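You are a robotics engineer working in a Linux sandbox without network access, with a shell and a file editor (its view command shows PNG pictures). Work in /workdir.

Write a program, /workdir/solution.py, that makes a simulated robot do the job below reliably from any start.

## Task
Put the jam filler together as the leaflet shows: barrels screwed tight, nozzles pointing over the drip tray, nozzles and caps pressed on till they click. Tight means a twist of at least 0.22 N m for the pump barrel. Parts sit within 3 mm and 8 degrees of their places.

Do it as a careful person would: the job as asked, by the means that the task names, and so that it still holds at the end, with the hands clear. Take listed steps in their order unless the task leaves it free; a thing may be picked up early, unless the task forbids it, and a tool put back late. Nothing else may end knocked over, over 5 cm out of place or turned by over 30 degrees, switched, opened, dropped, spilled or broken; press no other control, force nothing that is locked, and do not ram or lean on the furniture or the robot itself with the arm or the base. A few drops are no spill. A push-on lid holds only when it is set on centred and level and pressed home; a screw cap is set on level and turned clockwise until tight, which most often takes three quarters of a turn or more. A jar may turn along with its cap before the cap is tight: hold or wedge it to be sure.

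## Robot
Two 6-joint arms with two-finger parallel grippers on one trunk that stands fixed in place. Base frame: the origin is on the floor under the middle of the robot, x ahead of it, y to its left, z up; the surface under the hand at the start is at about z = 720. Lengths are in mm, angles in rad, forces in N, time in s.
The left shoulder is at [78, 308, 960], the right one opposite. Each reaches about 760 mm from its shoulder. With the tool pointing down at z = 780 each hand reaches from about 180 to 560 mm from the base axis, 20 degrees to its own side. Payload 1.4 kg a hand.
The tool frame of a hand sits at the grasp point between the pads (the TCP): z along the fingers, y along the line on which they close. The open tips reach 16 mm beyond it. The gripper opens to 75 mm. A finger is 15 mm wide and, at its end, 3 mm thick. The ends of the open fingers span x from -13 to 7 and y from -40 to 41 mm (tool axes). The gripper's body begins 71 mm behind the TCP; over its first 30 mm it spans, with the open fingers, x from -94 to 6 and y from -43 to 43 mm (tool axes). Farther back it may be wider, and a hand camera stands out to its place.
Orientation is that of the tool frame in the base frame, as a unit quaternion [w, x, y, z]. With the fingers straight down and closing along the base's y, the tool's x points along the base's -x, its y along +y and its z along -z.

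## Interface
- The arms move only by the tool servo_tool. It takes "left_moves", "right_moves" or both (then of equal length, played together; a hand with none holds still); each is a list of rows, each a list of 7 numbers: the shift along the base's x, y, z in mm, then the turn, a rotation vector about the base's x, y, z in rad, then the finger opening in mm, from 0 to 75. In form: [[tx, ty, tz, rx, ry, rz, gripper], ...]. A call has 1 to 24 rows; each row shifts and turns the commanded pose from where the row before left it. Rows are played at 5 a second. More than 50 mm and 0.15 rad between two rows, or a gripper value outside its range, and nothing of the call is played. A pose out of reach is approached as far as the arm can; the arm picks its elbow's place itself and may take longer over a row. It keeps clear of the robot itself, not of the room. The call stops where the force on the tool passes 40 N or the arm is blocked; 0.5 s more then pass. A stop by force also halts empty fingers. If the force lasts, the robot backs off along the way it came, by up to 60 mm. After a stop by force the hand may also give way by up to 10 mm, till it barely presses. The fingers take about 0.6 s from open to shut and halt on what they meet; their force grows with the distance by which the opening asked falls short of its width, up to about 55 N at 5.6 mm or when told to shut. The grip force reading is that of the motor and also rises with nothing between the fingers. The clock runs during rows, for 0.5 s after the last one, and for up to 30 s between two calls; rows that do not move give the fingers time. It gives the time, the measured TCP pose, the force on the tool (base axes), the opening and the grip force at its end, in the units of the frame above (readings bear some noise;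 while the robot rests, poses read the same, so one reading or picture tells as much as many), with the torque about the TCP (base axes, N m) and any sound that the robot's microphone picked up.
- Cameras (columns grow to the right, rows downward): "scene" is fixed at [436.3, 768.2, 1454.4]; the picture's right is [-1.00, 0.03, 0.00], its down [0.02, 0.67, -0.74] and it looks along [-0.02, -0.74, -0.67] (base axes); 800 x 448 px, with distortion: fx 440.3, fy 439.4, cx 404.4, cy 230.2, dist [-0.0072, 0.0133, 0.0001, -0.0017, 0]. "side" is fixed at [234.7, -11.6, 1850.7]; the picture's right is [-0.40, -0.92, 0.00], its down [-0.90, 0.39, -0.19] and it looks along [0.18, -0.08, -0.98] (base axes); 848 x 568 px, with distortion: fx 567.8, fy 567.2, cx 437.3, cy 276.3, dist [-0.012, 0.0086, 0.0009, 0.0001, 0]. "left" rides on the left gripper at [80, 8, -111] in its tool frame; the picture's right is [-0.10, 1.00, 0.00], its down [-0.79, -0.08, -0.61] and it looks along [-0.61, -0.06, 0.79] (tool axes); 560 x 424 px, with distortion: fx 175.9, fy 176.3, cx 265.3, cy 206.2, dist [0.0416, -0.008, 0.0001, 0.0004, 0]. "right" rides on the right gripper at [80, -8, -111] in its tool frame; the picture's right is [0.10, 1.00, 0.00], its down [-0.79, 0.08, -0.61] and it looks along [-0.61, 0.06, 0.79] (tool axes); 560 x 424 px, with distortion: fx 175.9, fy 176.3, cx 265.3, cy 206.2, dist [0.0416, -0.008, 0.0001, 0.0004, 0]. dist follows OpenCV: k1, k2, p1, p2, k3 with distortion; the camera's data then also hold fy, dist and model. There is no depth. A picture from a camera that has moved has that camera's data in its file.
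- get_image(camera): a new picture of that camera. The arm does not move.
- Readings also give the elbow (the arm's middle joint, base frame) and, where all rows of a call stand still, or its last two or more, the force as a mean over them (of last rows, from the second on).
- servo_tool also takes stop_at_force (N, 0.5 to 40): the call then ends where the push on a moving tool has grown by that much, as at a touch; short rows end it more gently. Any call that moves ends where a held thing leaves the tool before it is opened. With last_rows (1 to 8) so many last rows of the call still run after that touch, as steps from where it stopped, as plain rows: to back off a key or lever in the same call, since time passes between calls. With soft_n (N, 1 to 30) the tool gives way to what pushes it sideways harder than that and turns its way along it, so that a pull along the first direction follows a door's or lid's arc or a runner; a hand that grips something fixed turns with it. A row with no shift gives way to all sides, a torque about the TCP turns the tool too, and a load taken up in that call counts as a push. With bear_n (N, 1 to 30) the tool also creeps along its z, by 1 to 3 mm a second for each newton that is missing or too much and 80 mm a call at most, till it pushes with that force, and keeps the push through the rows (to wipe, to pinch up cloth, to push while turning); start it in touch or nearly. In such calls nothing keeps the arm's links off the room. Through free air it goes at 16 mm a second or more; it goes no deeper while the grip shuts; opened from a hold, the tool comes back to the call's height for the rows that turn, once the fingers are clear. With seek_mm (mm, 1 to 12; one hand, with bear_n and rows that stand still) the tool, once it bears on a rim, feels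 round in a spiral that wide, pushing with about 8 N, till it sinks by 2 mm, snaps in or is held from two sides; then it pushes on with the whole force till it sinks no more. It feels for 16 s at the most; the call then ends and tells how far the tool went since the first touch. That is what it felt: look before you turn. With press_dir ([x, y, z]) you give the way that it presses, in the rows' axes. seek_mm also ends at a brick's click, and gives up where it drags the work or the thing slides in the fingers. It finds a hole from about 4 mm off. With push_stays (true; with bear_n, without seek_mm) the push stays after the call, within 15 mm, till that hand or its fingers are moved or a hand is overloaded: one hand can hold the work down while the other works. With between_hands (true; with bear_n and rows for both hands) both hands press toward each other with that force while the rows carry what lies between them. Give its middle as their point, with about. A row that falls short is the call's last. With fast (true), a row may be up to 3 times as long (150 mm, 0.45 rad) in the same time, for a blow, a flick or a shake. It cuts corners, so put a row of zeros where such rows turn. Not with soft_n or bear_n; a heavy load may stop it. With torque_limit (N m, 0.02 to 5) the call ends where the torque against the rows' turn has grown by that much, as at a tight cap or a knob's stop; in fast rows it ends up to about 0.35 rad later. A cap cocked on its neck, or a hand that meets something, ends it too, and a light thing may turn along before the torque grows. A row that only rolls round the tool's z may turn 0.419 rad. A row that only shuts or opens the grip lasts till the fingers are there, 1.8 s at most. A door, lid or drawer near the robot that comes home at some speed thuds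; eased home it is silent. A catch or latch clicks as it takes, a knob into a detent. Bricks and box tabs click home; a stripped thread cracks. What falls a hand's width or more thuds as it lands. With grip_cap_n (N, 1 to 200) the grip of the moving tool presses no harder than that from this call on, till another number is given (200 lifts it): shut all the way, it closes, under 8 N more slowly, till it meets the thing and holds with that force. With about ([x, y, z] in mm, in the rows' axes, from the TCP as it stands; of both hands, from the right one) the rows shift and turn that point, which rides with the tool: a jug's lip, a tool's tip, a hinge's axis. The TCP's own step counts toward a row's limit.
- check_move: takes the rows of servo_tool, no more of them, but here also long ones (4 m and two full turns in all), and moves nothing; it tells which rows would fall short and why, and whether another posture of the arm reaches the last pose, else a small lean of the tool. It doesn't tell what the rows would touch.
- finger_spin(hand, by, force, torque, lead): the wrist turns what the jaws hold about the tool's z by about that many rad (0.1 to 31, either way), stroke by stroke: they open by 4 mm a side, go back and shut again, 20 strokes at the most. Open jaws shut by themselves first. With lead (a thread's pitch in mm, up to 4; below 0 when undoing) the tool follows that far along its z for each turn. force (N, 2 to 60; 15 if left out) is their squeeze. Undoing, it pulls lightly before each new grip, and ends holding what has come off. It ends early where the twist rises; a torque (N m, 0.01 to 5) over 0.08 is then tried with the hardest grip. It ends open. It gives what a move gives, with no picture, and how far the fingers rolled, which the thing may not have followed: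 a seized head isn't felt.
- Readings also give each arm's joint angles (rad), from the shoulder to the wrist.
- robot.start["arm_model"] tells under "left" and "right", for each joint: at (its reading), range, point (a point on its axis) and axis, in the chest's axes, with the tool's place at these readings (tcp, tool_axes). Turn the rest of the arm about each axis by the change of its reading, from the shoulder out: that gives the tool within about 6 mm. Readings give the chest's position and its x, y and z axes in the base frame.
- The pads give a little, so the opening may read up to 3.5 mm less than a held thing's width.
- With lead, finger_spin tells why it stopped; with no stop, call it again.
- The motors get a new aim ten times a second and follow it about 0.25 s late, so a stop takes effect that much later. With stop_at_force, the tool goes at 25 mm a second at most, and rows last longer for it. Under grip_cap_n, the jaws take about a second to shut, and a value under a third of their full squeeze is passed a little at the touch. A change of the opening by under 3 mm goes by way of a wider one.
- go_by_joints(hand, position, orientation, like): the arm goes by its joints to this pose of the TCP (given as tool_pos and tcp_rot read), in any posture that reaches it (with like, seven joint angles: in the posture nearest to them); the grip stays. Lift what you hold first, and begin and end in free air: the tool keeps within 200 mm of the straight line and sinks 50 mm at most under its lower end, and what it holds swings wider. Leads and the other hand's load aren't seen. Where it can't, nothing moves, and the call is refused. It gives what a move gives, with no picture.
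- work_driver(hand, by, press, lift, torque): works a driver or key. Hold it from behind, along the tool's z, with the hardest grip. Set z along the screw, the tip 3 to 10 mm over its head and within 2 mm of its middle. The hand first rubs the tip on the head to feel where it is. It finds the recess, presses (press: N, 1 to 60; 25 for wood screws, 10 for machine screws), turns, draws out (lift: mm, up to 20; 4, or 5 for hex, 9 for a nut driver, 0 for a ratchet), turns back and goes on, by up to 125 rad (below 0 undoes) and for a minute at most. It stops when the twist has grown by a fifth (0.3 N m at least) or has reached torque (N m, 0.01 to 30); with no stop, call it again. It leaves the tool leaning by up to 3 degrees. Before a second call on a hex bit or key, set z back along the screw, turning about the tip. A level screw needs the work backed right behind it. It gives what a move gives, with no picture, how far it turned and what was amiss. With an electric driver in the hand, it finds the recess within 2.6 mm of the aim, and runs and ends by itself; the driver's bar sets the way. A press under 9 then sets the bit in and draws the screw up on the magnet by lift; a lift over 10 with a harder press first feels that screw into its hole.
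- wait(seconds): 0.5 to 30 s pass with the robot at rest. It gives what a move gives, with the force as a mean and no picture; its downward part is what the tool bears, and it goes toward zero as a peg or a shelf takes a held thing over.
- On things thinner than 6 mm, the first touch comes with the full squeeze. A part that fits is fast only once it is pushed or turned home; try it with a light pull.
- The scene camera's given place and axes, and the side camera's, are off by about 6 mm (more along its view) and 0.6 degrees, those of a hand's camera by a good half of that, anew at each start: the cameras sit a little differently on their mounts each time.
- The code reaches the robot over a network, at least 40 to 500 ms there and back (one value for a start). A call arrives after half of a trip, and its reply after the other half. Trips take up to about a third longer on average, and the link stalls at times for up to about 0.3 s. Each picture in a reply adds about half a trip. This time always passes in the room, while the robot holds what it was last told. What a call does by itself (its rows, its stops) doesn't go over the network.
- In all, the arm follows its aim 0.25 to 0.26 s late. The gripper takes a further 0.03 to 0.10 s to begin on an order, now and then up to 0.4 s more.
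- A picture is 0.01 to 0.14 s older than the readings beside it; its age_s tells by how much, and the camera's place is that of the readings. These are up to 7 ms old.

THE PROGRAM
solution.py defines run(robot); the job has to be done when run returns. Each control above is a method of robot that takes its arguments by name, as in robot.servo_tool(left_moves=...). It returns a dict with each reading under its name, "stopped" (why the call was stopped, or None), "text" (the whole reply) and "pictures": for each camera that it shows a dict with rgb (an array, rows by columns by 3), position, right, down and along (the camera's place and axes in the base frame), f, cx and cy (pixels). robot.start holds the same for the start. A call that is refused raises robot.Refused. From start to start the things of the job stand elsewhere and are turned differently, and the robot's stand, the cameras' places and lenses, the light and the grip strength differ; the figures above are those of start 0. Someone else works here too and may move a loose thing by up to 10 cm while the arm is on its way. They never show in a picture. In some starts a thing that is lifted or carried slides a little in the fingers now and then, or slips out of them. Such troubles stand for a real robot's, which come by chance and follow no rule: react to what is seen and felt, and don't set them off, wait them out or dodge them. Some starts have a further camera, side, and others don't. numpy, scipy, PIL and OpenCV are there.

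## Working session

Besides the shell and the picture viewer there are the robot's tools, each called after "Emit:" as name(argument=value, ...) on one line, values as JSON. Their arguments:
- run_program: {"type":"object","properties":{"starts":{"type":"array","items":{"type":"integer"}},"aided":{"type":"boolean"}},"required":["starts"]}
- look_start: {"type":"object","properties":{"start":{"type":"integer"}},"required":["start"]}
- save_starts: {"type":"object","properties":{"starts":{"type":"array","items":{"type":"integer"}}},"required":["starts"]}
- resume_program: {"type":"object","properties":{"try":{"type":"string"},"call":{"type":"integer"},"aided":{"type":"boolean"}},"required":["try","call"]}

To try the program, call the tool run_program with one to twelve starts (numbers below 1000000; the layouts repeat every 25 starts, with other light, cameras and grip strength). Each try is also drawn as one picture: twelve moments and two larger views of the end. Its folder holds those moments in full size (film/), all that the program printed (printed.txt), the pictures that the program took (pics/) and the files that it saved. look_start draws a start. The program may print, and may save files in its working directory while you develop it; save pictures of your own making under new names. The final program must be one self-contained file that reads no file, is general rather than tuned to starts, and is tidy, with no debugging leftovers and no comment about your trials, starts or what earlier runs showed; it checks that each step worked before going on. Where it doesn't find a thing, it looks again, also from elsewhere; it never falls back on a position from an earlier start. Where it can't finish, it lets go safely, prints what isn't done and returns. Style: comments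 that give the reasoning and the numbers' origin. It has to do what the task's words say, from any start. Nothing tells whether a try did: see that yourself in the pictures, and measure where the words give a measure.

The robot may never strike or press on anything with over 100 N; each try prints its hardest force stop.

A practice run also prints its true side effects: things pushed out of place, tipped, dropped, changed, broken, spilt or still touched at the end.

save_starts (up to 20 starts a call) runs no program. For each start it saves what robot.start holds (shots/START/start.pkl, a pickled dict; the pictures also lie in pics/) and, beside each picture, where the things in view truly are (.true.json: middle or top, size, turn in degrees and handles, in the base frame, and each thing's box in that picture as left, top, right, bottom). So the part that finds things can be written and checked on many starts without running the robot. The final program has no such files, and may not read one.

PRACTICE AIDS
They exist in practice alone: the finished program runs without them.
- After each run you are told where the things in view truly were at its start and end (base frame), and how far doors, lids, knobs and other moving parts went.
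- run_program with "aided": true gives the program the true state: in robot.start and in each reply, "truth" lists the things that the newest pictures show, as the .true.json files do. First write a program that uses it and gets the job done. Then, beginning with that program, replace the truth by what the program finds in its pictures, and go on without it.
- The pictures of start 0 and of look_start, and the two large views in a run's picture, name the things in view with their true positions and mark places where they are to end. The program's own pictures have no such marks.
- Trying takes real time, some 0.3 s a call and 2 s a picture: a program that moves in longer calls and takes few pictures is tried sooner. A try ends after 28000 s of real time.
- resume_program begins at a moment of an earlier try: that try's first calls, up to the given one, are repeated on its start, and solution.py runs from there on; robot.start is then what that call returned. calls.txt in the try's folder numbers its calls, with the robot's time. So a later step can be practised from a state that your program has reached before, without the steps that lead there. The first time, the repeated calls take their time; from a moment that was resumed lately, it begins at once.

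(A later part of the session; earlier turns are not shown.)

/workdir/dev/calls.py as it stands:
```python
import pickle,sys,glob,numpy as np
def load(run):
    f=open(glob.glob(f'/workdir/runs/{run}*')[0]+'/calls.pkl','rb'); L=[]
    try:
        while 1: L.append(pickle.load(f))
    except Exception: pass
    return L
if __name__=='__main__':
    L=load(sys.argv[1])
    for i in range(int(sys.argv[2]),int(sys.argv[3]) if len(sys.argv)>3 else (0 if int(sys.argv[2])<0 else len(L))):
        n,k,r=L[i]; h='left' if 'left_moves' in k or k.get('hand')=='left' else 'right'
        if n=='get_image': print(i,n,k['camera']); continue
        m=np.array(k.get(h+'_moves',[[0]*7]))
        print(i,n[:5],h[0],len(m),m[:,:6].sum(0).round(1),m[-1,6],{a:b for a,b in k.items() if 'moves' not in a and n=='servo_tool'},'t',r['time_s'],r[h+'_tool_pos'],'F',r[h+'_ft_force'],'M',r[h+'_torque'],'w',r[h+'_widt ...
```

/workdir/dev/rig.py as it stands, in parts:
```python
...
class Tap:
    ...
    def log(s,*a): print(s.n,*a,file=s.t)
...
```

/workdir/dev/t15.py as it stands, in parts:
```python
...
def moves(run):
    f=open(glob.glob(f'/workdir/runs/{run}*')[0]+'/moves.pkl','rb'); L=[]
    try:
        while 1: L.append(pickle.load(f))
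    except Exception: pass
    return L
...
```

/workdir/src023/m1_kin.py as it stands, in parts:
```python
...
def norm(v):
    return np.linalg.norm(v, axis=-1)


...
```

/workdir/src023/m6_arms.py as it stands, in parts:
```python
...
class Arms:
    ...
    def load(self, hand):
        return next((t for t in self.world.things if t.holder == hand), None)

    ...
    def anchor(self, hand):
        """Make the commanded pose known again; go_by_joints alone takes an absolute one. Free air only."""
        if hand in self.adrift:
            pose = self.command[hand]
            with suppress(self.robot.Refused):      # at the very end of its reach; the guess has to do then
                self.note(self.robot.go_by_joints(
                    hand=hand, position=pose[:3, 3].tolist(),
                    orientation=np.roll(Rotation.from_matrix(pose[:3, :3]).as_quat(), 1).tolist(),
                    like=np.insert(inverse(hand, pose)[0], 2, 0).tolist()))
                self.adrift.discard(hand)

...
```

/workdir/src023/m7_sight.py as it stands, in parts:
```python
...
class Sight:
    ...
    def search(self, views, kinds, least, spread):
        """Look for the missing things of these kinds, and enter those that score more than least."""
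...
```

```bash
cd /workdir/dev; cat > t24.py <<'E'
from rig import *
import glob,re
# how do the misses of home_in rounds follow each other?
X=[]
for f in sorted(glob.glob('/workdir/runs/023*/log.txt')):
    cur=[]
    for l in open(f):
        m=re.match(r'\d+\s+\. (\[\[.*\]\]) ?(borne)?',l)
        if m: cur.append((np.mean(eval(m.group(1)),0),bool(m.group(2))))
        elif ' home ' in l:
            X.append((f[-11:-8],cur)); cur=[]
for k in range(5):
    P=[(c[k][0],c[k+1][0]) for r,c in X if len(c)>k+1 and not c[k][1] and not c[k+1][1]]
    a,b=np.array(P).transpose(1,0,2)
    print(k,len(P),'slope',((a*b).sum(0)/(a*a).sum(0)).round(2),'rms',a.std(0).round(2),b.std(0).round(2))
for r in sorted({r for r,c in X}):
    P=[(c[k][0],c[k+1][0]) for q,c in X if q==r for k in range(len(c)-1) if not c[k][1] and not c[k+1][1]]
    a,b=np.array(P).transpose(1,0,2)
    print(r,len(P),'slope',((a*b).sum(0)/(a*a).sum(0)).round(2),'rms',a.std(0).round(2),b.std(0).round(2),'n6',sum(len(c)==6 for q,c in X if q==r),'of',sum(q==r for q,c in X))
# offsets reading-command at the end of a descent and of the next rise
for d in sorted(glob.glob('/workdir/runs/023*')):
    M=[];f=open(d+'/moves.pkl','rb')
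    while 1:
        try: M.append(pickle.load(f))
        except EOFError: break
    P=[]
    for i in range(2,len(M)-1):
        n,h,way,before,read,t,F,st,opt,w=M[i]
        if opt.get('grip_cap_n')==200:
            a=M[i-1]; b=M[i+1]
            P.append([(a[4]-a[2][-1])[:3,3],(b[4]-b[2][-1])[:3,3]])
    a,b=np.array(P).transpose(1,0,2)
    print(d[-3:],'down',a.mean(0),a.std(0),'up',b.mean(0),b.std(0),'rms up',np.sqrt((b**2).mean(0)),'rms up-down',np.sqrt(((b-a)**2).mean(0)))
E
python t24.py
```

```text
0 448 slope [ 0.1  0.2 -0. ] rms [2.3 2.1 2.8] [1.1 0.9 1.8]
1 186 slope [-0.4  0.1 -0.3] rms [1.3 1.2 2.6] [1.2 1.  2.2]
2 116 slope [-0.2  0.2 -0.2] rms [1.5 1.2 2.7] [1.2 1.1 2.4]
3 82 slope [-0.2  0.3 -0.3] rms [1.3 1.2 2.8] [1.  1.1 2.5]
4 62 slope [-0.3  0.4 -0.4] rms [1.1 1.3 2.8] [1.  1.4 2.2]
125 75 slope [ 0.   0.1 -0.2] rms [2.  1.6 3.1] [1.1 0.7 2. ] n6 3 of 87
126 87 slope [-0.  -0.  -0.1] rms [1.8 1.6 2.4] [1.3 1.  2. ] n6 8 of 85
127 18 slope [-0.2 -0.1  0. ] rms [1.4 0.8 1.8] [0.9 0.6 1. ] n6 0 of 33
128 42 slope [0.3 0.2 0.1] rms [1.8 1.7 3. ] [0.8 0.6 1.3] n6 1 of 94
129 35 slope [-0.1  0.  -0.1] rms [1.5 1.6 2.1] [1.  1.  1.8] n6 2 of 47
130 71 slope [ 0.2  0.2 -0.1] rms [2.1 1.7 2.3] [0.9 0.9 1.6] n6 2 of 91
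131 44 slope [0.1 0.1 0.1] rms [1.7 1.2 2.1] [0.7 0.6 1. ] n6 1 of 85
133 356 slope [-0.1  0.3 -0.2] rms [2.  1.9 3. ] [1.2 1.3 2.6] n6 35 of 214Traceback (most recent call last):
  File "/workdir/dev/t24.py", line 18, in <module>
    a,b=np.array(P).transpose(1,0,2)
        ~~~~~~~~~~~~~~~~~~~~~^^^^^^^
ValueError: axes don't match array
```

```bash
cd /workdir/dev; sed -i 's/^    a,b=np.array(P).transpose(1,0,2)$/    if not P: continue\n    a,b=np.array(P).transpose(1,0,2)/' t24.py; python t24.py | tail -16
```

```text
133 356 slope [-0.1  0.3 -0.2] rms [2.  1.9 3. ] [1.2 1.3 2.6] n6 35 of 214
135 19 slope [0.1 0.1 0. ] rms [1.4 1.3 2.1] [0.8 0.6 1.1] n6 0 of 34
137 62 slope [-0.   0.1 -0.2] rms [2.  1.4 2.5] [1.  0.8 1.5] n6 4 of 85
147 85 slope [-0.1 -0.  -0.2] rms [2.2 1.5 2.3] [1.3 0.8 1.7] n6 6 of 78
125 down [-1.2  0.5  1.3] [1.1 1.2 1.8] up [ 2.2  0.1 -2.7] [0.9 0.7 1.8] rms up [2.3 0.7 3.2] rms up-down [3.6 1.3 4.5]
126 down [-1.1 -0.1  2.1] [1.3 1.5 1.1] up [ 1.7  0.3 -2.7] [1.9 1.1 1.9] rms up [2.6 1.2 3.3] rms up-down [3.5 1.4 5.4]
127 down [-1.2 -0.7  0.7] [1.3 1.2 0.8] up [ 0.6 -0.1 -0.2] [2.1 1.  2.1] rms up [2.2 1.  2.1] rms up-down [2.3 1.8 2.6]
128 down [-1.3  0.2  1.5] [0.7 1.2 1. ] up [ 2.1  0.3 -3. ] [1.2 0.8 1.2] rms up [2.4 0.9 3.2] rms up-down [3.7 1.5 5. ]
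129 down [-1.   0.7  1.9] [0.7 1.1 1.3] up [ 2.2  0.7 -3.4] [1.5 1.2 1.1] rms up [2.6 1.4 3.6] rms up-down [3.4 1.3 5.5]
130 down [-1.4 -0.6  1.4] [1.4 1.6 1.2] up [ 1.6  0.4 -3.2] [1.4 1.1 1.7] rms up [2.1 1.1 3.7] rms up-down [3.3 1.9 5.4]
131 down [-1.3  0.3  2.7] [1.1 1.3 1.1] up [ 1.8 -0.6 -2.9] [0.9 1.6 0.9] rms up [2.  1.7 3. ] rms up-down [3.2 2.  5.8]
133 down [-1.1  1.2  1.4] [2.  2.3 1.9] up [ 2.   1.2 -2.7] [2.8 2.1 2. ] rms up [3.4 2.5 3.4] rms up-down [3.7 1.7 5.2]
134 down [-2.2  0.1 -0.1] [0. 0. 0.] up [ 2.8  0.4 -0.8] [0. 0. 0.] rms up [2.8 0.4 0.8] rms up-down [5.1 0.3 0.7]
135 down [-1.7  0.1  2.4] [0.9 1.5 0.8] up [ 1.2  0.3 -2.6] [0.8 0.6 0.7] rms up [1.4 0.6 2.7] rms up-down [2.9 1.4 5.1]
137 down [-1.7  0.2  2.1] [1.1 1.2 1.6] up [ 1.5  0.3 -3.2] [1.3 1.2 1.5] rms up [2.  1.3 3.5] rms up-down [3.5 1.6 5.7]
147 down [-1.7 -0.2  1.6] [1.  2.1 1.5] up [ 1.2 -0.1 -3. ] [1.  0.8 1.7] rms up [1.6 0.9 3.4] rms up-down [3.2 1.7 5.3]
```

```bash
cd /workdir/dev; cat > t25.py <<'E'
from rig import *
import glob,re
d=glob.glob('/workdir/runs/'+sys.argv[1]+'*')[0]
M=[];f=open(d+'/moves.pkl','rb')
while 1:
    try: M.append(pickle.load(f))
    except EOFError: break
for n,h,way,before,read,t,F,st,opt,w in M:
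    if int(sys.argv[2])<=n<=int(sys.argv[3]):
        print(n,h[0],len(way)-1,'cmd',way[-1][:3,3].round(0),'dcmd',(way[-1]-way[0])[:3,3],'off',(read-way[-1])[:3,3],'moved',(read-before[0])[:3,3],'F',F,'A' if before[2] else '',','.join(k[:6] for k in opt),w,(st or '')[:20])
E
python t25.py 023_start133 740 800
```

```text
740 r 4 cmd [591.  50. 952.] dcmd [ 0.5 -0.5 -0.1] off [-3.4 -1.9 -8.6] moved [-0.7 -0.9 -5.1] F [5.8, 3.6, 0.4]   16.4 
741 r 4 cmd [592.  51. 955.] dcmd [0.8 0.3 3.4] off [-3.4 -0.4 -6.2] moved [0.8 1.8 5.7] F [4.2, 1.9, 0.7]   16.4 
742 r 4 cmd [592.  50. 954.] dcmd [ 0.1 -1.1 -0.8] off [-2.7 -0.  -4. ] moved [ 0.8 -0.8  1.5] F [2.4, 1.3, 0.1]   16.4 
743 r 4 cmd [591.  49. 952.] dcmd [-0.6 -0.5 -2. ] off [-3.5  1.4 -5.5] moved [-1.4  0.9 -3.5] F [3.4, 2.6, 0.2]   16.4 
744 r 4 cmd [592.  48. 953.] dcmd [ 0.5 -1.2  0.7] off [-1.2  1.1 -2.1] moved [ 2.8 -1.5  4.1] F [0.7, 1.0, 0.0]   16.4 
745 r 4 cmd [590.  48. 951.] dcmd [-1.8 -0.  -2.6] off [-2.5 -0.3 -6.5] moved [-3.1 -1.4 -7. ] F [4.5, 1.9, -0.6]   16.4 
746 r 3 cmd [591.  49. 943.] dcmd [ 0.6  1.2 -8. ] off [-1.3 -0.9 -2.4] moved [ 1.9  0.6 -3.9] F [1.3, 1.6, -0.2]   16.4 
747 r 2 cmd [591.  49. 939.] dcmd [-0.   0.  -3.1] off [-1.5 -0.  -1.7] moved [-0.2  0.9 -2.4] F [0.4, 1.3, 0.1]   16.4 
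748 r 11 cmd [589.  49. 885.] dcmd [ -1.1  -0.3 -54.8] off [-1.3  0.  -0.6] moved [ -0.9  -0.3 -53.7] F [0.0, 0.0, 0.7]  stop_a 16.4 
749 r 2 cmd [589.  49. 881.] dcmd [-0.2 -0.1 -3.3] off [-1.5  0.8 -0.2] moved [-0.4  0.7 -3. ] F [0.2, 0.1, 1.2]   16.4 
750 r 2 cmd [589.  49. 878.] dcmd [ 0.   0.  -3.1] off [-1.4  1.2 -1.6] moved [ 0.1  0.4 -4.4] F [-2.2, -2.2, 0.1]   16.4 
751 r 1 cmd [588.  50. 877.] dcmd [-1.4  1.2 -1.6] off [ 1.7  3.1 -0.1] moved [ 1.7  3.1 -0.1] F [-4.4, -3.2, 0.3]   16.4 
753 r 11 cmd [588.  49. 959.] dcmd [ 0.2 -0.9 82.6] off [ 3.5  3.5 -3.8] moved [ 2.  -0.5 78.9] F [-0.4, -0.8, -2.4]   16.4 
754 r 4 cmd [588.  49. 951.] dcmd [-0.2 -0.  -8.1] off [-1.3 -0.2 -8.7] moved [ -4.9  -3.7 -13. ] F [4.5, 3.4, 0.8]   16.4 
755 r 4 cmd [589.  49. 958.] dcmd [1.2 0.3 6.9] off [-2.4 -0.2 -9.6] moved [0.  0.3 5.9] F [3.1, 2.2, -1.0]   16.4 
756 r 4 cmd [590.  49. 958.] dcmd [1.1 0.  0.1] off [-1.9  0.2 -7.9] moved [1.7 0.4 1.8] F [3.5, 2.9, 0.0]   16.4 
758 r 4 cmd [589.  49. 956.] dcmd [-1.2  0.1 -2.3] off [-2.1  1.3 -8.9] moved [-1.4  1.2 -3.3] F [5.4, 3.2, -0.6]   16.4 
760 r 4 cmd [588.  50. 957.] dcmd [-0.7  0.5  0.8] off [-1.5  0.1 -6.1] moved [-0.1 -0.7  3.7] F [3.5, 3.0, 0.0]   16.4 
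761 r 4 cmd [588.  50. 955.] dcmd [-0.6  0.6 -1.5] off [-2.7 -0.7 -5.9] moved [-1.8 -0.2 -1.3] F [4.2, 2.4, 0.1]   16.4 
762 r 4 cmd [589.  51. 955.] dcmd [ 1.   0.8 -0.2] off [-2.   0.3 -1.9] moved [1.7 1.8 3.8] F [0.2, 0.1, 0.1]   16.4 
763 r 4 cmd [588.  51. 952.] dcmd [-0.5 -0.7 -3.4] off [-1.5  1.9 -1.9] moved [ 0.   0.8 -3.4] F [0.9, -0.4, 1.1]   16.4 
764 r 4 cmd [588.  49. 951.] dcmd [-0.5 -1.4 -0.7] off [-1.6  1.5 -5.4] moved [-0.6 -1.8 -4.1] F [0.2, -0.7, -0.2]   16.4 
765 r 4 cmd [588.  49. 953.] dcmd [0.1 0.1 2.5] off [-2.1  1.1 -6.1] moved [-0.4 -0.3  1.8] F [2.7, 1.0, 1.0]   16.4 
766 r 4 cmd [588.  50. 944.] dcmd [ 0.3  0.3 -9.9] off [-2.3  2.1 -3.6] moved [ 0.1  1.3 -7.4] F [1.5, 0.7, 0.3]   16.4 
767 r 2 cmd [588.  50. 940.] dcmd [ 0.   0.  -3.1] off [-0.7  1.5 -2.1] moved [ 1.6 -0.6 -1.7] F [1.5, -0.1, 0.4]   16.4 
768 r 11 cmd [587.  49. 886.] dcmd [ -0.9  -0.3 -54.9] off [-1.6  3.4 -1.6] moved [ -1.8   1.6 -54.3] F [-0.8, -0.1, 0.6]  stop_a 16.4 
769 r 2 cmd [587.  49. 882.] dcmd [-0.  -0.1 -3.4] off [-1.   3.7 -1.2] moved [ 0.5  0.2 -3.1] F [-1.1, -0.4, 0.7]   16.4 
770 r 1 cmd [586.  53. 881.] dcmd [-1.   3.7 -1.2] off [ 2.5  3.  -0.3] moved [ 2.5  3.  -0.3] F [-4.2, -3.3, -0.8]   16.4 
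772 r 10 cmd [585.  51. 960.] dcmd [-1.2 -2.2 78.7] off [4.1 3.9 0. ] moved [ 0.4 -1.3 79. ] F [-4.0, -1.4, -1.9]   16.4 
773 r 4 cmd [586.  51. 952.] dcmd [ 0.9  0.6 -7.4] off [-1.8  1.1 -4.3] moved [ -5.   -2.2 -11.7] F [3.1, 2.4, 0.6]   16.4 
774 r 4 cmd [587.  50. 955.] dcmd [ 1.6 -0.8  3.3] off [-1.1  2.8 -7.6] moved [2.2 0.9 0. ] F [4.3, 3.1, 0.1]   16.4 
775 r 4 cmd [587.  49. 959.] dcmd [-0.2 -1.6  3.3] off [-2.4  3.1 -9.8] moved [-1.5 -1.3  1.1] F [4.5, 3.1, 1.0]   16.4 
776 r 4 cmd [588.  48. 959.] dcmd [ 1.  -0.5  0.2] off [-2.3  2.2 -9.4] moved [ 1.2 -1.4  0.6] F [5.1, 4.1, -0.6]   16.4 
777 r 4 cmd [588.  49. 959.] dcmd [ 0.1  0.6 -0.1] off [-1.8  3.1 -8. ] moved [0.6 1.4 1.3] F [3.6, 3.2, 0.9]   16.4 
779 r 4 cmd [590.  47. 955.] dcmd [ 1.2 -1.4 -3.5] off [-2.2  2.9 -9.1] moved [ 0.7 -1.5 -4.6] F [5.1, 3.7, 0.7]   16.4 
781 r 4 cmd [591.  46. 956.] dcmd [ 1.1 -1.   0.8] off [-1.2  3.2 -6.1] moved [ 2.2 -0.7  3.8] F [3.2, 2.7, -0.2]   16.4 
782 r 4 cmd [590.  46. 955.] dcmd [-0.9 -0.2 -0.9] off [-2.2  3.2 -9.6] moved [-2.  -0.2 -4.4] F [4.9, 3.4, -0.9]   16.4 
783 r 4 cmd [590.  46. 956.] dcmd [0.7 0.  0.7] off [-1.4  3.8 -5.8] moved [1.6 0.6 4.5] F [1.0, 0.4, -0.9]   16.4 
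784 r 4 cmd [590.  46. 955.] dcmd [-0.7 -0.5 -1.2] off [-0.9  4.5 -2. ] moved [-0.2  0.2  2.6] F [-0.2, -0.8, 1.1]   16.4 
785 r 4 cmd [589.  45. 951.] dcmd [-0.6 -0.7 -3.4] off [-1.7  5.2 -5.1] moved [-1.4  0.  -6.5] F [1.5, 1.1, 0.6]   16.4 
786 r 4 cmd [590.  44. 953.] dcmd [ 0.5 -0.7  1.7] off [-1.4  4.6 -4.5] moved [ 0.8 -1.2  2.4] F [1.8, 0.4, 0.4]   16.4 
787 r 4 cmd [589.  45. 942.] dcmd [ -0.3   0.3 -11.2] off [-0.9  5.  -1.2] moved [ 0.2  0.7 -7.9] F [-0.5, -0.2, 1.1]   16.4 
788 r 2 cmd [589.  45. 939.] dcmd [-0.   0.  -3.1] off [-1.   4.8 -1.8] moved [-0.1 -0.2 -3.8] F [-1.0, -0.9, 0.5]   16.4 
789 r 11 cmd [588.  44. 884.] dcmd [ -1.1  -0.3 -54.9] off [-0.8  5.7 -2. ] moved [ -0.9   0.5 -55.1] F [0.3, -0.8, 1.0]  stop_a 16.4 
790 r 2 cmd [588.  44. 881.] dcmd [-0.2 -0.1 -3.4] off [-0.5  5.2 -1.9] moved [ 0.1 -0.5 -3.3] F [-1.1, -1.1, 0.8]   16.4 
791 r 1 cmd [588.  50. 879.] dcmd [-0.5  5.2 -1.9] off [ 1.2  4.7 -0.4] moved [ 1.2  4.7 -0.4] F [-4.5, -3.2, -0.5]   16.4 
793 r 1 cmd [589.  54. 878.] dcmd [ 1.2  4.7 -0.4] off [ 0.8  3.6 -2.3] moved [ 0.8  3.6 -2.3] F [-5.4, -4.5, -0.2]   16.4 
794 r 3 cmd [589.  57. 936.] dcmd [-0.1  2.9 58. ] off [ 4.1  4.2 -4.9] moved [ 3.2  3.5 55.4] F [-3.0, -2.1, -2.3]  stop_a 16.4 
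795 r 22 cmd [ 233. -325.  991.] dcmd [-356.  -382.7   54.3] off [ 3.4  6.  -3.7] moved [-356.7 -380.9   55.5] F [1.7, 1.6, 0.7]   16.4 
797 l 22 cmd [588. 108. 926.] dcmd [ 349.3 -298.4  -63.5] off [ 0.1  2.4 -1.7] moved [ 349.5 -296.5  -65.3] F [-5.5, 1.8, -1.3]   31.8 
799 l 10 cmd [429. 106. 925.] dcmd [-159.4   -2.    -0.8] off [-1.7  2.1 -1.4] moved [-161.3   -2.3   -0.5] F [3.5, -2.3, 0.6]   31.8 
```

```bash
cd /workdir/dev; cat > t26.py <<'E'
from rig import *
import glob,re,calls
for run in sys.argv[1:]:
    d=glob.glob('/workdir/runs/'+run+'*')[0]
    M=[];f=open(d+'/moves.pkl','rb')
    while 1:
        try: M.append(pickle.load(f))
        except EOFError: break
    L=calls.load(run); anch={i:l[1]['hand'] for i,l in enumerate(L) if l[0]=='go_by_joints'}
    for H in HANDS:
        o=''; ev=sorted([(m[0],m) for m in M if m[1]==H]+[(i,None) for i,h in anch.items() if h==H],key=lambda e:e[0])
        for n,m in ev:
            if m is None: o+=' |A| '
            elif norm((m[2][-1]-m[2][0])[:3,3])>150 and n<1300: o+='%d:(%.0f,%.0f,%.0f) '%(n,*(m[4]-m[2][-1])[:3,3])
        print(run,H,re.sub(r'( \|A\| )+',' |A| ',o))
E
python t26.py 023_start133 023_start147; python calls.py 023_start133 776 777 | cut -c1-600
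```

```text
023_start133 left 8:(-3,0,2) 10:(-3,-0,-4) 12:(4,-0,-3) 14:(2,2,-1) 108:(-1,1,3) 118:(-2,5,-0) 139:(-2,0,1) 149:(-3,2,3) 167:(-4,1,2) 177:(-4,2,3) 201:(-4,0,3) 212:(-4,5,2) 228:(-5,2,4)  |A| 331:(-1,1,4) 342:(-5,4,-8)  |A| 440:(-6,-1,-6) 451:(-4,0,-5) 467:(-3,1,2) 477:(-5,2,-3) 495:(-5,2,2) 499:(-1,1,-1) 501:(-5,2,1) 503:(-0,2,2) 509:(-4,2,3) 520:(1,1,0) 539:(-3,2,4) 550:(-6,3,-2)  |A| 569:(-2,0,3) 580:(-2,1,-1)  |A| 617:(1,1,0) 797:(0,2,-2) 799:(-2,2,-1) 801:(2,3,-1) 813:(-3,4,1) 814:(-2,2,2) 825:(-2,4,-1) 841:(-3,-3,2) 851:(0,1,3) 918:(5,7,1) 920:(2,10,-1) 922:(3,7,-0) 924:(5,6,-0) 928:(-2,6,-1) 948:(6,3,4) 1031:(4,9,2) 1033:(1,11,-4) 1035:(-0,9,-0) 1037:(4,8,0) 1041:(-3,8,-1) 1049:(2,10,3) 1131:(-2,12,1) 1133:(-0,8,2) 1135:(3,10,2) 1147:(-1,11,4) 1148:(-2,9,4) 1164:(-3,10,1)  |A| 1247:(2,2,0) 1249:(-0,4,1) 1251:(-1,2,-0) 1253:(2,3,-0) 1257:(-4,1,-1) 1275:(3,1,3)  |A| 
023_start133 right 2:(1,1,-1) 17:(-3,2,-0) 19:(-4,1,2) 21:(1,1,-1) 23:(-3,-1,3) 33:(-2,-1,3) 49:(-2,-1,2) 60:(-2,-1,3)  |A| 81:(-4,-1,3) 91:(-2,1,2)  |A| 107:(2,-0,1) 504:(-2,1,2) 506:(1,1,-1) 619:(-3,1,-0) 631:(-4,-1,-0) 684:(-3,-3,-2)  |A| 697:(-1,1,1) 699:(-2,0,1) 703:(-1,-0,0) 705:(-4,-2,-1) 715:(1,0,-0) 795:(3,6,-4) 802:(-0,6,-1) 804:(-1,6,-5) 812:(3,7,-2) 925:(-0,8,-1) 927:(5,6,-3) 1038:(0,7,-1) 1040:(4,7,-2) 1050:(-1,4,-5) 1062:(1,4,-6) 1129:(7,5,-3) 1136:(6,1,-0) 1138:(3,2,-3) 1146:(6,4,0) 1254:(4,2,-1) 1256:(6,1,-1)  |A| 
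023_start147 left 8:(0,1,-1) 10:(-2,4,-2) 12:(1,0,-3) 14:(-1,2,-0) 118:(-3,-0,2) 129:(-3,-0,2) 148:(-5,0,-1) 159:(-6,2,-4) 184:(-6,-0,-1) 197:(-3,-0,-1) 221:(-4,-0,0) 233:(-3,-2,2) 251:(-5,-1,-3)  |A| 266:(1,1,2) 268:(-1,1,3) 270:(-3,1,-3) 272:(3,-1,-1) 274:(-0,-1,3) 285:(-6,1,-5)  |A| 378:(-4,0,-6) 389:(-5,2,-5)  |A| 508:(-1,2,1) 519:(1,-2,2) 537:(-1,1,0) 547:(-3,1,-9) 567:(-3,1,-1) 578:(0,1,-2) 597:(-1,2,0) 607:(2,-1,3)  |A| 624:(1,-1,1) 
023_start147 right 2:(1,1,-0) 17:(-3,-1,2) 19:(-5,1,1) 21:(1,1,-2) 23:(-3,2,2) 34:(-2,0,2) 55:(-3,0,1) 65:(-5,-1,2)  |A| 86:(-6,-0,3) 97:(-3,-0,-2)  |A| 117:(1,-3,0) 625:(-2,-6,-1) 636:(-3,-3,-3)  |A| 679:(-3,-1,0) 692:(-6,-2,-4) 700:(66,13,71) 708:(-7,-4,-4)  |A| 717:(1,-0,-2) 
776 servo r 4 [ 1.  -0.5  0.2  0.  -0.  -0. ] 0.0 {} t 1132.6 [586.0, 50.5, 949.6] F [5.1, 4.1, -0.6] M [-0.04, 0.04, -0.02] w 16.4 59.8  
```

```bash
cd /workdir/runs; sed -n '/cp 14/,$p' 023_start130/log.txt | grep -v "   \. " | cut -c1-210 | head -70
```

```text
738 == cp 14
738 ### 14 hopper right tilt 20 cost 0.3 at [ 569.1 -270.5  727.7]
744     home 2 [[-0.1, 0.2, -0.3]] [ 2.3  0.5 -0.6] q3 1.12
746     home 1 [[-0.5, 0.4, -1.3]] [ 2.   0.8 -1.6] q3 1.17
749    out of rack [ 0.4 -0.4 -2. ] 0.53/20 [ 1.   2.6  0.1 -0.6  1.8  2.1]
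751    SLID hopper 79/0.44>80/0.63 [-0.5 -0.1  3.   0.1  0.4 -0.1] d[8.  0.1] z80 tilt1
751   brought t1118 off[-4.7 -3.6] z78.1 lean[1.2 1.1] part 80/0.63 filler 0.70/219 L0 F[6.1, 2.1, -0.7] w3.0  | d[8.  0.1] z80 tilt1
754     home 2 [[1.5, 1.3, -0.6]] [3.5 2.4 2.8] q3 0.90
758     home 3 [[0.6, -0.2, 1.3]] [2.5 2.4 4.1] q3 0.93
759   by hand t1126 off[-0.2 -1. ] z66.0 lean[0.2 0.2] part 80/0.66 filler 0.69/214 L0 F[4.8, 2.3, 0.1] w3.0  | d[7.5 0.5] z69 tilt0
765     home 6 [[-0.2, -0.2, -1.7]] [1.2 2.9 2.4] q3 0.93
765   aimed t1135 off[0.2 0.2] z69.7 lean[ 0.1 -0.3] part 80/0.66 filler 0.69/214 L0 F[2.2, 0.7, -0.5] w3.0  | d[7.3 1.8] z73 tilt1
767   pushed t1138 off[-1.9 -0. ] z59.3 lean[ 0.1 -0.1] part 80/0.66 filler 0.69/214 L0 F[2.3, -0.7, 8.0] w3.0  | d[ 8.3 -0.2] z64 tilt1
768   lowered t1139 off[ 0.5 -3.6] z55.3 lean[-0.5  0.3] part 80/0.66 filler 0.69/214 L0 F[1.0, -2.8, 14.2] w3.3  | d[7.6 2. ] z62 tilt3
770   rested t1140 off[-0.5  0.8] z61.4 lean[ 1.  -1.9] part 83/0.71 filler 0.66/224 L0 F[-4.8, -2.1, 1.6] w3.2  | d[7.4 0.1] z63 tilt3
774     home 3 [[-0.0, 0.4, 0.3]] [2.4 1.8 4.6] q3 0.96
775    SLID hopper 83/0.31>84/0.50 [ 8.3 -2.6 -0.8  1.1  5.9  0.1] d[ 9.6 -0.2] z69 tilt2
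777     home 2 [[0.2, 0.8, -0.0]] [2.3 3.4 3.5] q3 1.25
778   by hand t1149 off[0.6 0.8] z68.6 lean[-0.5 -0.1] part 72/0.50 filler 0.67/215 L0 F[2.3, 0.6, -1.1] w3.2  | d[9.  0.2] z66 tilt7
782     home 4 [[-0.3, -0.3, 0.3]] [2.5 2.2 0.2] q3 1.24
782   aimed t1155 off[0.3 0.3] z67.7 lean[-0.1 -0.1] part 72/0.50 filler 0.67/215 L0 F[0.9, 0.0, 0.7] w3.2  | d[8.8 0.7] z67 tilt6
784   pushed t1157 off[-0.6 -0. ] z57.4 lean[-0.1  0. ] part 72/0.50 filler 0.67/215 L0 F[-0.1, -0.4, 9.3] w3.2  | d[ 9.7 -0.1] z58 tilt6
785   lowered t1158 off[ 0.6 -1.7] z54.7 lean[-0.5  0. ] part 72/0.50 filler 0.67/215 L0 F[-3.3, -3.1, 16.6] w3.2  | d[9.9 0.5] z57 tilt7
787   rested t1159 off[2.8 0.8] z60.5 lean[-1.1 -2.3] part 67/0.57 filler 0.67/224 L0 F[-3.4, -2.6, 4.6] w3.2  | d[8.3 0.1] z58 tilt7
789     home 1 [[2.5, 2.7, -0.7]] [ 1.3  2.  -0.6] q3 1.18
790   LOW held hopper part 76/0.33 filler 0.72/231 L0 d[ 8.9 -2.4] z69 tilt5
792     home 2 [[0.4, -0.4, -0.1]] [ 2.5  2.3 -0.9] q3 1.18
793    SLID hopper 78/0.34>76/0.57 [ 0.3 -3.6  2.3  1.4 -1.6 -0.9] d[ 9.4 -0.2] z64 tilt5
793   by hand t1166 off[ 2.9 -2.9] z66.2 lean[-2.1  0.8] part 76/0.57 filler 0.70/225 L0 F[-0.1, -1.6, 0.7] w3.1  | d[ 9.4 -0.2] z64 tilt5
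797     home 4 [[0.1, -0.0, 1.8]] [2.7 4.5 3.6] q3 1.11
797   aimed t1172 off[-0.1  0. ] z66.2 lean[0. 0.] part 76/0.57 filler 0.70/225 L0 F[2.6, 0.7, 0.0] w3.1  | d[8.2 1.6] z66 tilt3
799   pushed t1174 off[0.2 0.3] z56.2 lean[ 0. -0.] part 76/0.57 filler 0.70/225 L0 F[1.7, 0.1, -0.4] w3.1  | d[7.9 1.4] z56 tilt3
801   lowered t1176 off[0.4 0.1] z45.2 lean[-0.1 -0. ] part 76/0.57 filler 0.70/225 L0 F[2.0, 0.6, -0.2] w3.1  | d[7.8 1.7] z45 tilt3
803   rested t1176 off[1.7 1. ] z43.2 lean[-1.   0.1] part 59/0.64 filler 0.65/235 L0 F[-0.4, 0.6, -1.3] w3.1  | d[ 7.4 -0. ] z43 tilt3
806   left 83/0.31 t1179 off[0.9 0. ] z43.7 lean[ 0.5 -0. ] part 86/0.47 filler 0.65/273 L0   | d[9.5 1.4] z45 tilt0
808   left 89/0.29 t1180 off[1. 0.] z43.7 lean[0.4 0. ] part 89/0.46 filler 0.63/224 L0   | d[9.3 1.4] z45 tilt0
808 TROUBLE the hopper doesn't sit in its place [([538.0, -50.0, 824.0], [765.0, 883.0], 0)]
814    vantage left [590. 110. 920.] 9 True
817    vantage right [ 590. -120.  930.] 0 True
819    vantage right [ 430. -110.  935.] 0 True
819    trace base 0.41
819    traced base 0.46 [0. 0. 0. 0. 0. 0.]
819    trace rack 0.54
819    socket hopper 213/0.43 d[9.2 0.8] z45 tilt0
819 == cp 15
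819 ### 15 follower right tilt 25 cost 0.7 at [ 396.8 -270.3  720.4]
824     home 1 [[1.8, 1.2, 1.0]] [1.4 1.  0.8] q3 2.33
826     home 1 [[1.0, 1.0, -0.1]] [2.2 1.8 0.7] q3 2.35
831   brought t1230 off[-0.1 -5.2] z185.6 lean[-0.1 -0. ] part 68/0.81 filler 0.68/214 L0 F[-5.9, -3.9, -2.1] w16.4  | d[7.8 0.5] z186 tilt1
835     home 3 [[0.6, -0.1, -0.8]] [4.5 3.4 5.5] q3 0.79
838     home 2 [[-0.5, 0.9, -0.4]] [2.5 3.3 5.2] q3 0.83
839   by hand t1239 off[ 0.5 -0. ] z166.9 lean[-0.  -0.2] part 71/0.75 filler 0.70/231 L0 F[5.0, 3.2, 0.4] w16.4  | d[8.3 1.3] z167 tilt1
840     home 1 [[0.5, -0.1, 0.7]] [2.8 3.2 5.8] q3 0.83
840   aimed t1241 off[-0.4  0.1] z165.8 lean[ 0.1 -0.1] part 71/0.75 filler 0.70/231 L0 F[5.2, 2.8, 0.7] w16.4  | d[9.2 0.1] z166 tilt0
841   pushed t1242 off[0.2 0.7] z155.0 lean[-0.1 -0.1] part 71/0.75 filler 0.70/231 L0 F[4.9, 3.4, 0.3] w16.4  | d[8.7 0.5] z155 tilt1
843   lowered t1246 off[-0.3 -0.7] z95.5 lean[-0.2 -0.2] part 71/0.75 filler 0.70/231 L0 F[4.0, 1.9, -0.5] w16.4  | d[8.8 0.7] z95 tilt1
845   rested t1247 off[-1.8 -1.8] z91.8 lean[ 0.1 -0.1] part 9/0.66 filler 0.60/281 L0 F[3.4, 1.7, -0.3] w16.4  | d[8.3 1.1] z93 tilt0
848   left 34/0.53 t1250 off[-0.3 -0.9] z88.5 lean[ 0.8 -0. ] part 34/0.63 filler 0.68/294 L0   | d[7.5 0.3] z91 tilt0
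848 == cp 16
848 ### 16 lid left tilt 40 cost 1.2 at [368.4 368.7 720. ]
854     home 1 [[2.7, 0.8, 0.9]] [2.1 0.6 0.7] q3 2.68
856     home 1 [[0.7, 1.1, 0.4]] [2.7 1.4 1. ] q3 2.68
861   brought t1270 off[1.1 1.3] z183.1 lean[-0.2 -0. ] part 61/0.80 filler 0.57/221 L0 F[1.1, -0.9, 0.5] w18.1  | d[8.9 1.1] z183 tilt1
866     home 4 [[-0.4, 1.2, -0.0]] [ 2.4 -3.   2.4] q3 0.96
870     home 3 [[0.7, -0.8, -0.0]] [ 2.9 -3.5  1.6] q3 0.98
871   by hand t1281 off[-1.   0.6] z165.9 lean[ 0.1 -0.2] part 61/0.72 filler 0.53/213 L0 F[0.8, -0.7, 0.9] w18.1  | d[9.1 0.7] z166 tilt1
872     home 1 [[-0.0, 0.3, 0.4]] [ 2.9 -3.4  2. ] q3 0.99
872   aimed t1283 off[ 0.  -0.3] z166.1 lean[-0.   0.2] part 61/0.72 filler 0.53/213 L0 F[2.3, -0.9, 1.0] w18.1  | d[9.1 0.5] z165 tilt1
873   pushed t1284 off[-0.  -1.3] z155.7 lean[-0.2  0.4] part 61/0.72 filler 0.53/213 L0 F[2.5, -1.0, 0.0] w18.1  | d[9.3 0.4] z155 tilt0
873   lowered t1284 off[-0.  -1.3] z155.7 lean[-0.2  0.4] part 61/0.72 filler 0.53/213 L0 F[2.5, -1.0, 0.0] w18.1  | d[9.3 0.4] z155 tilt0
```

```bash
cd /workdir/runs; sed -n '/cp 14/,$p' 023_start147/log.txt | grep -v "   \. " | cut -c1-210 | head -24; sed -n '/cp 8/,/cp 9/p' 023_start130/log.txt | grep -v "   \. " | cut -c1-200 | head -60
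```

```text
678 == cp 14
678 ### 14 hopper right tilt 50 cost 2.0 at [ 670.8 -161.7  727.4]
683     home 1 [[2.2, 0.3, -1.8]] [ 1.8  0.2 -1.5] q3 1.22
688     home 4 [[0.2, 0.1, -0.5]] [ 1.9  1.4 -1.2] q3 1.23
691    out of rack [-0.2 -0.5 -2.3] 0.62/13 [ 1.4  0.2 -0.2 -0.2  0.  -0.1]
693   brought t1185 off[-10.5  -2.2] z82.0 lean[1.2 0.8] part 55/0.87 filler 0.49/166 L0 F[-4.4, -2.9, -1.1] w4.0  | d[ 2.5 -0. ] z82 tilt1
696     home 2 [[1.2, 0.5, -0.7]] [5.2 2.6 4.4] q3 0.70
697    no match right
697 TROUBLE the filler isn't where it was [([635.0, 49.0, 852.0], [792.0, 912.0], 0)]
700    short  far as the arm can: row 18 (row 18: joint 4 at its end (1 is at the shoulder); short by 5.0 mm and 0.017 rad)
700 TROUBLE the right hand met something on its way [([272.0, -280.0, 1019.0], [937.0, 1102.0], 41)]
701 TROUBLE the right hand can't reach there [([272.0, -280.0, 1019.0], [937.0, 1102.0], 42)]
702 TROUBLE the right hand can't reach there [([270.0, -280.0, 1019.0], [936.0, 1101.0], 42)]
703 TROUBLE the right hand can't reach there [([269.0, -281.0, 1018.0], [936.0, 1101.0], 42)]
704 TROUBLE the right hand can't reach there [([268.0, -282.0, 1018.0], [936.0, 1101.0], 42)]
705 TROUBLE the right hand can't reach there [([267.0, -284.0, 1018.0], [935.0, 1100.0], 42)]
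706 TROUBLE the right hand can't reach there [([266.0, -285.0, 1017.0], [935.0, 1100.0], 42)]
717 END 14 cpu 99.155318847
320 == cp 8
320 ### 8 barrel left tilt 35 cost 1.0 at [670.4 240.8 718.5]
326     home 2 [[0.4, 0.1, -1.1]] [ 1.5 -0.1 -2.9] q3 0.79
328     home 1 [[-0.3, 0.6, -0.3]] [ 1.3  0.4 -3.1] q3 0.82
333   brought t500 off[-6.   2.9] z84.5 lean[ 0.9 -1.1] part 61/0.79 filler 0.70/219 L0 F[1.5, -0.6, -0.5] w40.7  | d[10.1 -0.3] z83 tilt2
337     home 3 [[-0.8, 0.9, -0.8]] [ 5.  -3.6  1.6] q3 1.09
339     home 1 [[0.5, 0.8, -1.8]] [ 5.3 -3.   0.1] q3 1.10
340   by hand t507 off[-0.1 -0.4] z71.7 lean[0.1 0. ] part 60/0.77 filler 0.78/206 L0 F[-0.1, -0.5, 0.8] w40.7  | d[ 9.8 -0.7] z71 tilt1
341     home 1 [[0.0, -0.1, 0.2]] [ 5.2 -3.1  0.3] q3 1.10
341   aimed t509 off[-0.   0.1] z69.8 lean[ 0.2 -0. ] part 60/0.77 filler 0.78/206 L0 F[0.6, -0.3, -1.1] w40.7  | d[ 9.7 -0.2] z68 tilt1
342   pushed t510 off[-1.  -0.1] z61.9 lean[0.3 0.3] part 60/0.77 filler 0.78/206 L0 F[-0.8, -0.3, 8.7] w40.7  | d[10.6 -0.2] z62 tilt0
342   lowered t510 off[-1.  -0.1] z61.9 lean[0.3 0.3] part 60/0.77 filler 0.78/206 L0 F[-0.8, -0.3, 8.7] w40.7  | d[10.6 -0.2] z62 tilt0
344   rested t511 off[ 0.1 -0.2] z62.1 lean[-0.3  1. ] part 59/0.76 filler 0.71/217 L0 F[-2.6, 0.4, 3.2] w40.7  | d[10.2 -0.8] z62 tilt0
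347   left 74/0.68 t515 off[ 0.4 -0.9] z60.5 lean[0.1 0.5] part 74/0.80 filler 0.72/238 L0   | d[9.6 0.2] z62 tilt0
347 ### screw right tilt 0 from 95 to -43
358   stroke 136 M0.08  t540 off[ 0.2 -0.6] z60.7 lean[0.1 0.4] part 70/0.62 filler 0.71/209 L0   | d[ 9.7 -0.7] z61 tilt0
365   stroke 136 M0.08  t555 off[ 0.1 -0.4] z59.8 lean[0.1 0.3] part 70/0.63 filler 0.71/212 L0   | d[ 9.8 -1.1] z60 tilt0
372   stroke 136 M0.07  t570 off[ 0.  -0.3] z58.7 lean[0.1 0.2] part 69/0.66 filler 0.73/214 L0   | d[ 9.7 -1.3] z59 tilt0
379   stroke 136 M0.1  t585 off[-0.  -0.3] z57.9 lean[0.1 0.1] part 70/0.62 filler 0.73/215 L0   | d[ 9.8 -1.2] z58 tilt0
386   stroke 136 M0.08  t600 off[-0.1 -0.2] z56.7 lean[0.1 0.1] part 70/0.66 filler 0.73/214 L0   | d[ 9.9 -1.2] z57 tilt0
393   stroke 136 M0.07  t615 off[-0.1 -0.2] z55.7 lean[0.1 0.1] part 70/0.66 filler 0.73/218 L0   | d[ 9.8 -0.8] z56 tilt0
400   stroke 136 M0.08  t630 off[-0.2 -0.1] z54.7 lean[0.1 0.1] part 70/0.67 filler 0.72/218 L0   | d[ 9.7 -0.9] z55 tilt0
407   stroke 136 M0.04  t645 off[-0.2 -0.1] z53.4 lean[0.2 0. ] part 70/0.66 filler 0.73/217 L0   | d[ 9.8 -1.1] z54 tilt0
414   stroke 87 M-0.1 : the torque grew by the amount asked; t t658 off[-0.2 -0.1] z52.4 lean[0.2 0. ] part 70/0.62 filler 0.71/214 L0   | d[ 9.8 -1. ] z53 tilt0
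422    stop stopped in row 12 (right hand): the held thing left the tool; the commanded pose is now th
422   stroke 60 M-0.03 : the held thing left the tool; the comm t671 off[-0.2 -0.1] z52.9 lean[0.1 0.1] part 69/0.66 filler 0.76/229 L0   | d[10.2  1. ] z53 tilt0
430   stroke 39 M0.04  the torque grew by the amount asked; th t683 off[-0.2 -0.1] z52.8 lean[0.1 0.1] part 69/0.64 filler 0.73/224 L0   | d[10.2  2. ] z53 tilt0
438    stop stopped in row 11 (right hand): the held thing left the tool; the commanded pose is now th
438   stroke 59 M-0.04 : the held thing left the tool; the comm t695 off[-0.2 -0.1] z51.9 lean[0.1 0. ] part 68/0.63 filler 0.74/223 L0   | d[10.1  1.9] z53 tilt0
446   stroke 3 M-0.12  the torque grew by the amount asked; th t705 off[-0.2 -0. ] z51.5 lean[0.2 0. ] part 68/0.63 filler 0.73/223 L0   | d[10.1  1.8] z53 tilt0
454    stop stopped in row 18 (right hand): the held thing left the tool; the commanded pose is now th
454   stroke 101 M-0.03 : the held thing left the tool; the comm t716 off[-0.2 -0. ] z51.5 lean[0.2 0. ] part 69/0.66 filler 0.73/222 L0   | d[10.   1.8] z53 tilt0
462   stroke 4 M-0.13  the torque grew by the amount asked; th t728 off[-0.2  0. ] z51.5 lean[ 0.2 -0. ] part 69/0.64 filler 0.72/221 L0   | d[10.2  1.8] z53 tilt0
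470    stop stopped in row 14 (right hand): the held thing left the tool; the commanded pose is now th
470   stroke 73 M0.0 : the held thing left the tool; the comm t739 off[-0.2  0. ] z51.6 lean[ 0.2 -0. ] part 68/0.63 filler 0.74/221 L0   | d[10.4  1.7] z53 tilt0
471 TROUBLE the barrel doesn't get tight [([465.0, -110.0, 808.0], [773.0, 843.0], 0), ([465.0, 10.0, 808.0], [773.0, 843.0], 0)]
478    vantage right [ 430. -110.  935.] 0 True
480    vantage right [ 590. -120.  930.] 0 True
482    vantage right [ 340. -280.  960.] 0 True
482    trace base 0.56
482    trace rack 0.55
482 ### screw right tilt 0 from 95 to -43
491   stroke 4 M-0.16  the torque grew by the amount asked; th t774 off[-0.2  0. ] z52.1 lean[ 0.1 -0. ] part 70/0.63 filler 0.74/218 L0   | d[ 9.9 -1.2] z53 tilt0
499    stop stopped in row 12 (right hand): the held thing left the tool; the commanded pose is now th
499   stroke 60 M-0.02 : the held thing left the tool; the comm t784 off[-0.2  0. ] z51.7 lean[ 0.1 -0. ] part 69/0.68 filler 0.76/226 L0   | d[10.  -1.1] z53 tilt0
507    stop stopped in row 13 (right hand): the held thing left the tool; the commanded pose is now th
507   stroke 67 M0.0 : the held thing left the tool; the comm t797 off[-0.2  0. ] z52.3 lean[ 0.1 -0. ] part 69/0.64 filler 0.73/227 L0   | d[10.3  1.1] z53 tilt0
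515   stroke 14 M-0.03  the torque grew by the amount asked; th t808 off[-0.2  0. ] z51.6 lean[ 0.1 -0. ] part 68/0.63 filler 0.73/224 L0   | d[10.3  1.4] z53 tilt0
523    stop stopped in row 13 (right hand): the held thing left the tool; the commanded pose is now th
523   stroke 67 M-0.06 : the held thing left the tool; the comm t819 off[-0.2  0.1] z51.8 lean[ 0.1 -0. ] part 69/0.64 filler 0.74/219 L0   | d[10.3  1.4] z53 tilt0
531   stroke 4 M-0.15  the torque grew by the amount asked; th t830 off[-0.2  0. ] z52.1 lean[ 0.1 -0. ] part 68/0.64 filler 0.75/230 L0   | d[10.1  1.5] z53 tilt0
539    stop stopped in row 12 (right hand): the held thing left the tool; the commanded pose is now th
539   stroke 62 M-0.04 : the held thing left the tool; the comm t840 off[-0.2  0.1] z51.7 lean[ 0.1 -0. ] part 69/0.65 filler 0.72/223 L0   | d[10.4  1.3] z53 tilt0
547    stop stopped in row 13 (right hand): the held thing left the tool; the commanded pose is now th
547   stroke 68 M0.0 : the held thing left the tool; the comm t852 off[-0.2  0.1] z51.5 lean[ 0.1 -0.1] part 69/0.66 filler 0.74/224 L0   | d[10.   1.4] z53 tilt0
555   stroke 3 M-0.14  the torque grew by the amount asked; th t863 off[-0.2  0.1] z51.5 lean[ 0.1 -0.1] part 69/0.59 filler 0.73/222 L0   | d[10.2  1.5] z53 tilt0
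563    stop stopped in row 12 (right hand): the held thing left the tool; the commanded pose is now th
563   stroke 62 M-0.03 : the held thing left the tool; the comm t873 off[-0.2  0.1] z51.6 lean[ 0.1 -0.1] part 69/0.65 filler 0.73/223 L0   | d[10.3  1.4] z53 tilt0
571   stroke 4 M-0.12  the torque grew by the amount asked; th t884 off[-0.2  0.1] z51.6 lean[ 0.1 -0.1] part 69/0.64 filler 0.73/222 L0   | d[10.2  1.4] z53 tilt0
579   stroke 30 M0.08  the torque grew by the amount asked; th t893 off[-0.2  0.1] z51.5 lean[ 0.1 -0.1] part 68/0.63 filler 0.73/227 L0   | d[10.3  1.2] z53 tilt0
```

```bash
cd /workdir/dev; cat > t27.py <<'E'
import glob,re,sys,collections
S=collections.defaultdict(list)
for f in sorted(glob.glob('/workdir/runs/'+sys.argv[1]+'*/log.txt')):
    kind=None; cur=None
    for l in open(f):
        m=re.match(r'\d+ ### \d+ (\w+) \w+ tilt (-?\d+)',l)
        if m: kind=m.group(1); cur=[f[-11:-8]+'/'+m.group(2)+':']; S[kind].append(cur)
        m=re.match(r'\d+\s+(aimed|pushed|sought|pressed \d+|lowered|rested|left \S+) t\d+ off\[(.*?)\] z(\S+).*\| (.*)',l)
        if m and cur is not None:
            F=re.search(r'F\[.*, (\S+)\]',l); tz=re.search(r'z(\d+)',m.group(4))
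            t=m.group(1)
            if t=='pushed': cur.append(f"P{float(m.group(3)):.0f}/{tz and tz.group(1)}/{float(F.group(1)):.0f}N")
            elif t=='sought': cur.append(f"S{float(m.group(3)):.0f}/{tz and tz.group(1)}")
            elif t.startswith('left'): cur.append('L'+t.split('/')[1])
        if 'TROUBLE' in l and cur is not None: cur.append('T!')
for k in sys.argv[2:] or S:
    print(k,' | '.join(' '.join(c[:9]) for c in S[k]))
E
python t27.py 023 hopper lid follower bar barrel; python t27.py 020 hopper; ls /workdir/runs/023_start130 | head -30
```

```text
hopper 125/35: P56/57/0N L0.48 | 126/35: P58/59/-0N L0.40 | 128/35: P56/57/-0N L0.31 L0.35 | 130/20: P59/64/8N P57/58/9N P56/56/-0N L0.31 L0.29 T! | 131/45: P58/58/0N L0.23 L0.42 | 133/45: P58/59/1N P55/55/-1N L0.40 | 137/50: P55/55/-0N L0.55 | 147/50: T! T! T! T! T! T! T! T!
lid 125/45: P155/157/1N L0.81 | 126/50: P155/155/1N L0.83 | 128/45: P155/156/1N L0.80 | 130/40: P156/155/0N | 131/20: P156/155/-0N L0.78 | 133/35: P156/156/1N P157/155/0N P155/154/4N P156/155/0N T! | 133/40: P155/155/1N P158/156/6N P156/155/0N P156/155/1N T! | 133/50: P154/155/1N P155/155/2N P155/155/1N P156/157/1N T! | 133/35: P157/158/7N P159/158/7N S158/158 P155/155/3N P156/155/5N T! | 133/45: P154/155/0N P156/155/3N P158/154/8N P160/155/4N S161/154 T! | 133/50: P158/158/6N P158/158/8N P157/158/5N P159/157/3N S158/154 T! | 133/40: P159/159/8N P158/159/9N P156/156/2N P157/157/1N T! | 133/35: P155/155/2N P156/155/1N P154/155/4N P155/155/2N T! | 137/35: P157/158/1N L0.79
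follower 125/40: P156/157/0N L0.51 | 126/40: P156/156/1N L0.58 | 128/40: P157/157/1N P155/156/0N P155/155/-1N L0.49 | 130/25: P155/155/0N L0.53 | 131/25: P155/156/0N L0.61 | 133/50: T! | 133/50: P157/159/0N P157/158/0N P156/159/0N P155/158/0N T! | 133/35: P156/157/-0N L0.62 | 137/35: P154/154/-0N L0.77
bar 125/25: P159/160/1N L0.60 | 126/25: P158/159/0N L0.61 | 128/30: P157/157/-0N L0.62 | 130/15: P154/155/-0N L0.70 | 131/-10: P158/158/-0N L0.66 | 133/20: T! | 133/25: P156/153/-1N L0.63 | 137/20: P157/157/0N L0.62 | 147/30: P158/158/-1N L0.63
barrel 125/20: P60/63/-1N L0.71 T! | 125/40: T! | 125/45: T! | 125/40: T! | 125/50: T! | 125/45: P61/62/5N L0.64 | 126/20: P60/62/1N L0.67 | 126/40: P61/62/10N L0.72 | 128/20: P60/62/5N L0.65 | 128/35: P62/62/7N L0.66 | 129/25: P63/62/10N S63/62 L0.69 | 129/40: P61/62/9N L0.68 T! T! T! T! T! T! | 130/15: P61/62/1N L0.65 | 130/35: P62/62/9N L0.68 T! | 131/5: P60/62/9N L0.54 | 131/10: P62/62/8N L0.57 | 133/10: P62/62/7N L0.62 | 133/25: P61/62/4N L0.68 | 137/10: P61/62/5N L0.61 | 137/20: P67/67/14N S64/62 L0.66 | 147/25: T! | 147/30: P62/62/14N L0.61 | 147/50: P60/62/10N L0.71
hopper 113/20: P58/59/0N L0.41 | 114/50: P58/61/0N L0.42 | 116/35: P62/63/8N S63/63 P58/60/1N L0.44 | 117/50: P58/57/0N L0.44 | 121/45: P55/57/0N L0.31 L0.28 T! | 121/35: T! | 123/30: P61/64/7N S44/40 P61/64/9N S45/42 P56/57/1N L0.39
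calls.pkl
calls.txt
cp_0.pkl
cp_1.pkl
cp_10.pkl
cp_11.pkl
cp_12.pkl
cp_13.pkl
cp_14.pkl
cp_15.pkl
cp_16.pkl
cp_2.pkl
cp_3.pkl
cp_4.pkl
cp_5.pkl
cp_6.pkl
cp_7.pkl
cp_8.pkl
cp_9.pkl
film
film.png
log.txt
moves.pkl
pics
printed.txt
solution.py
```

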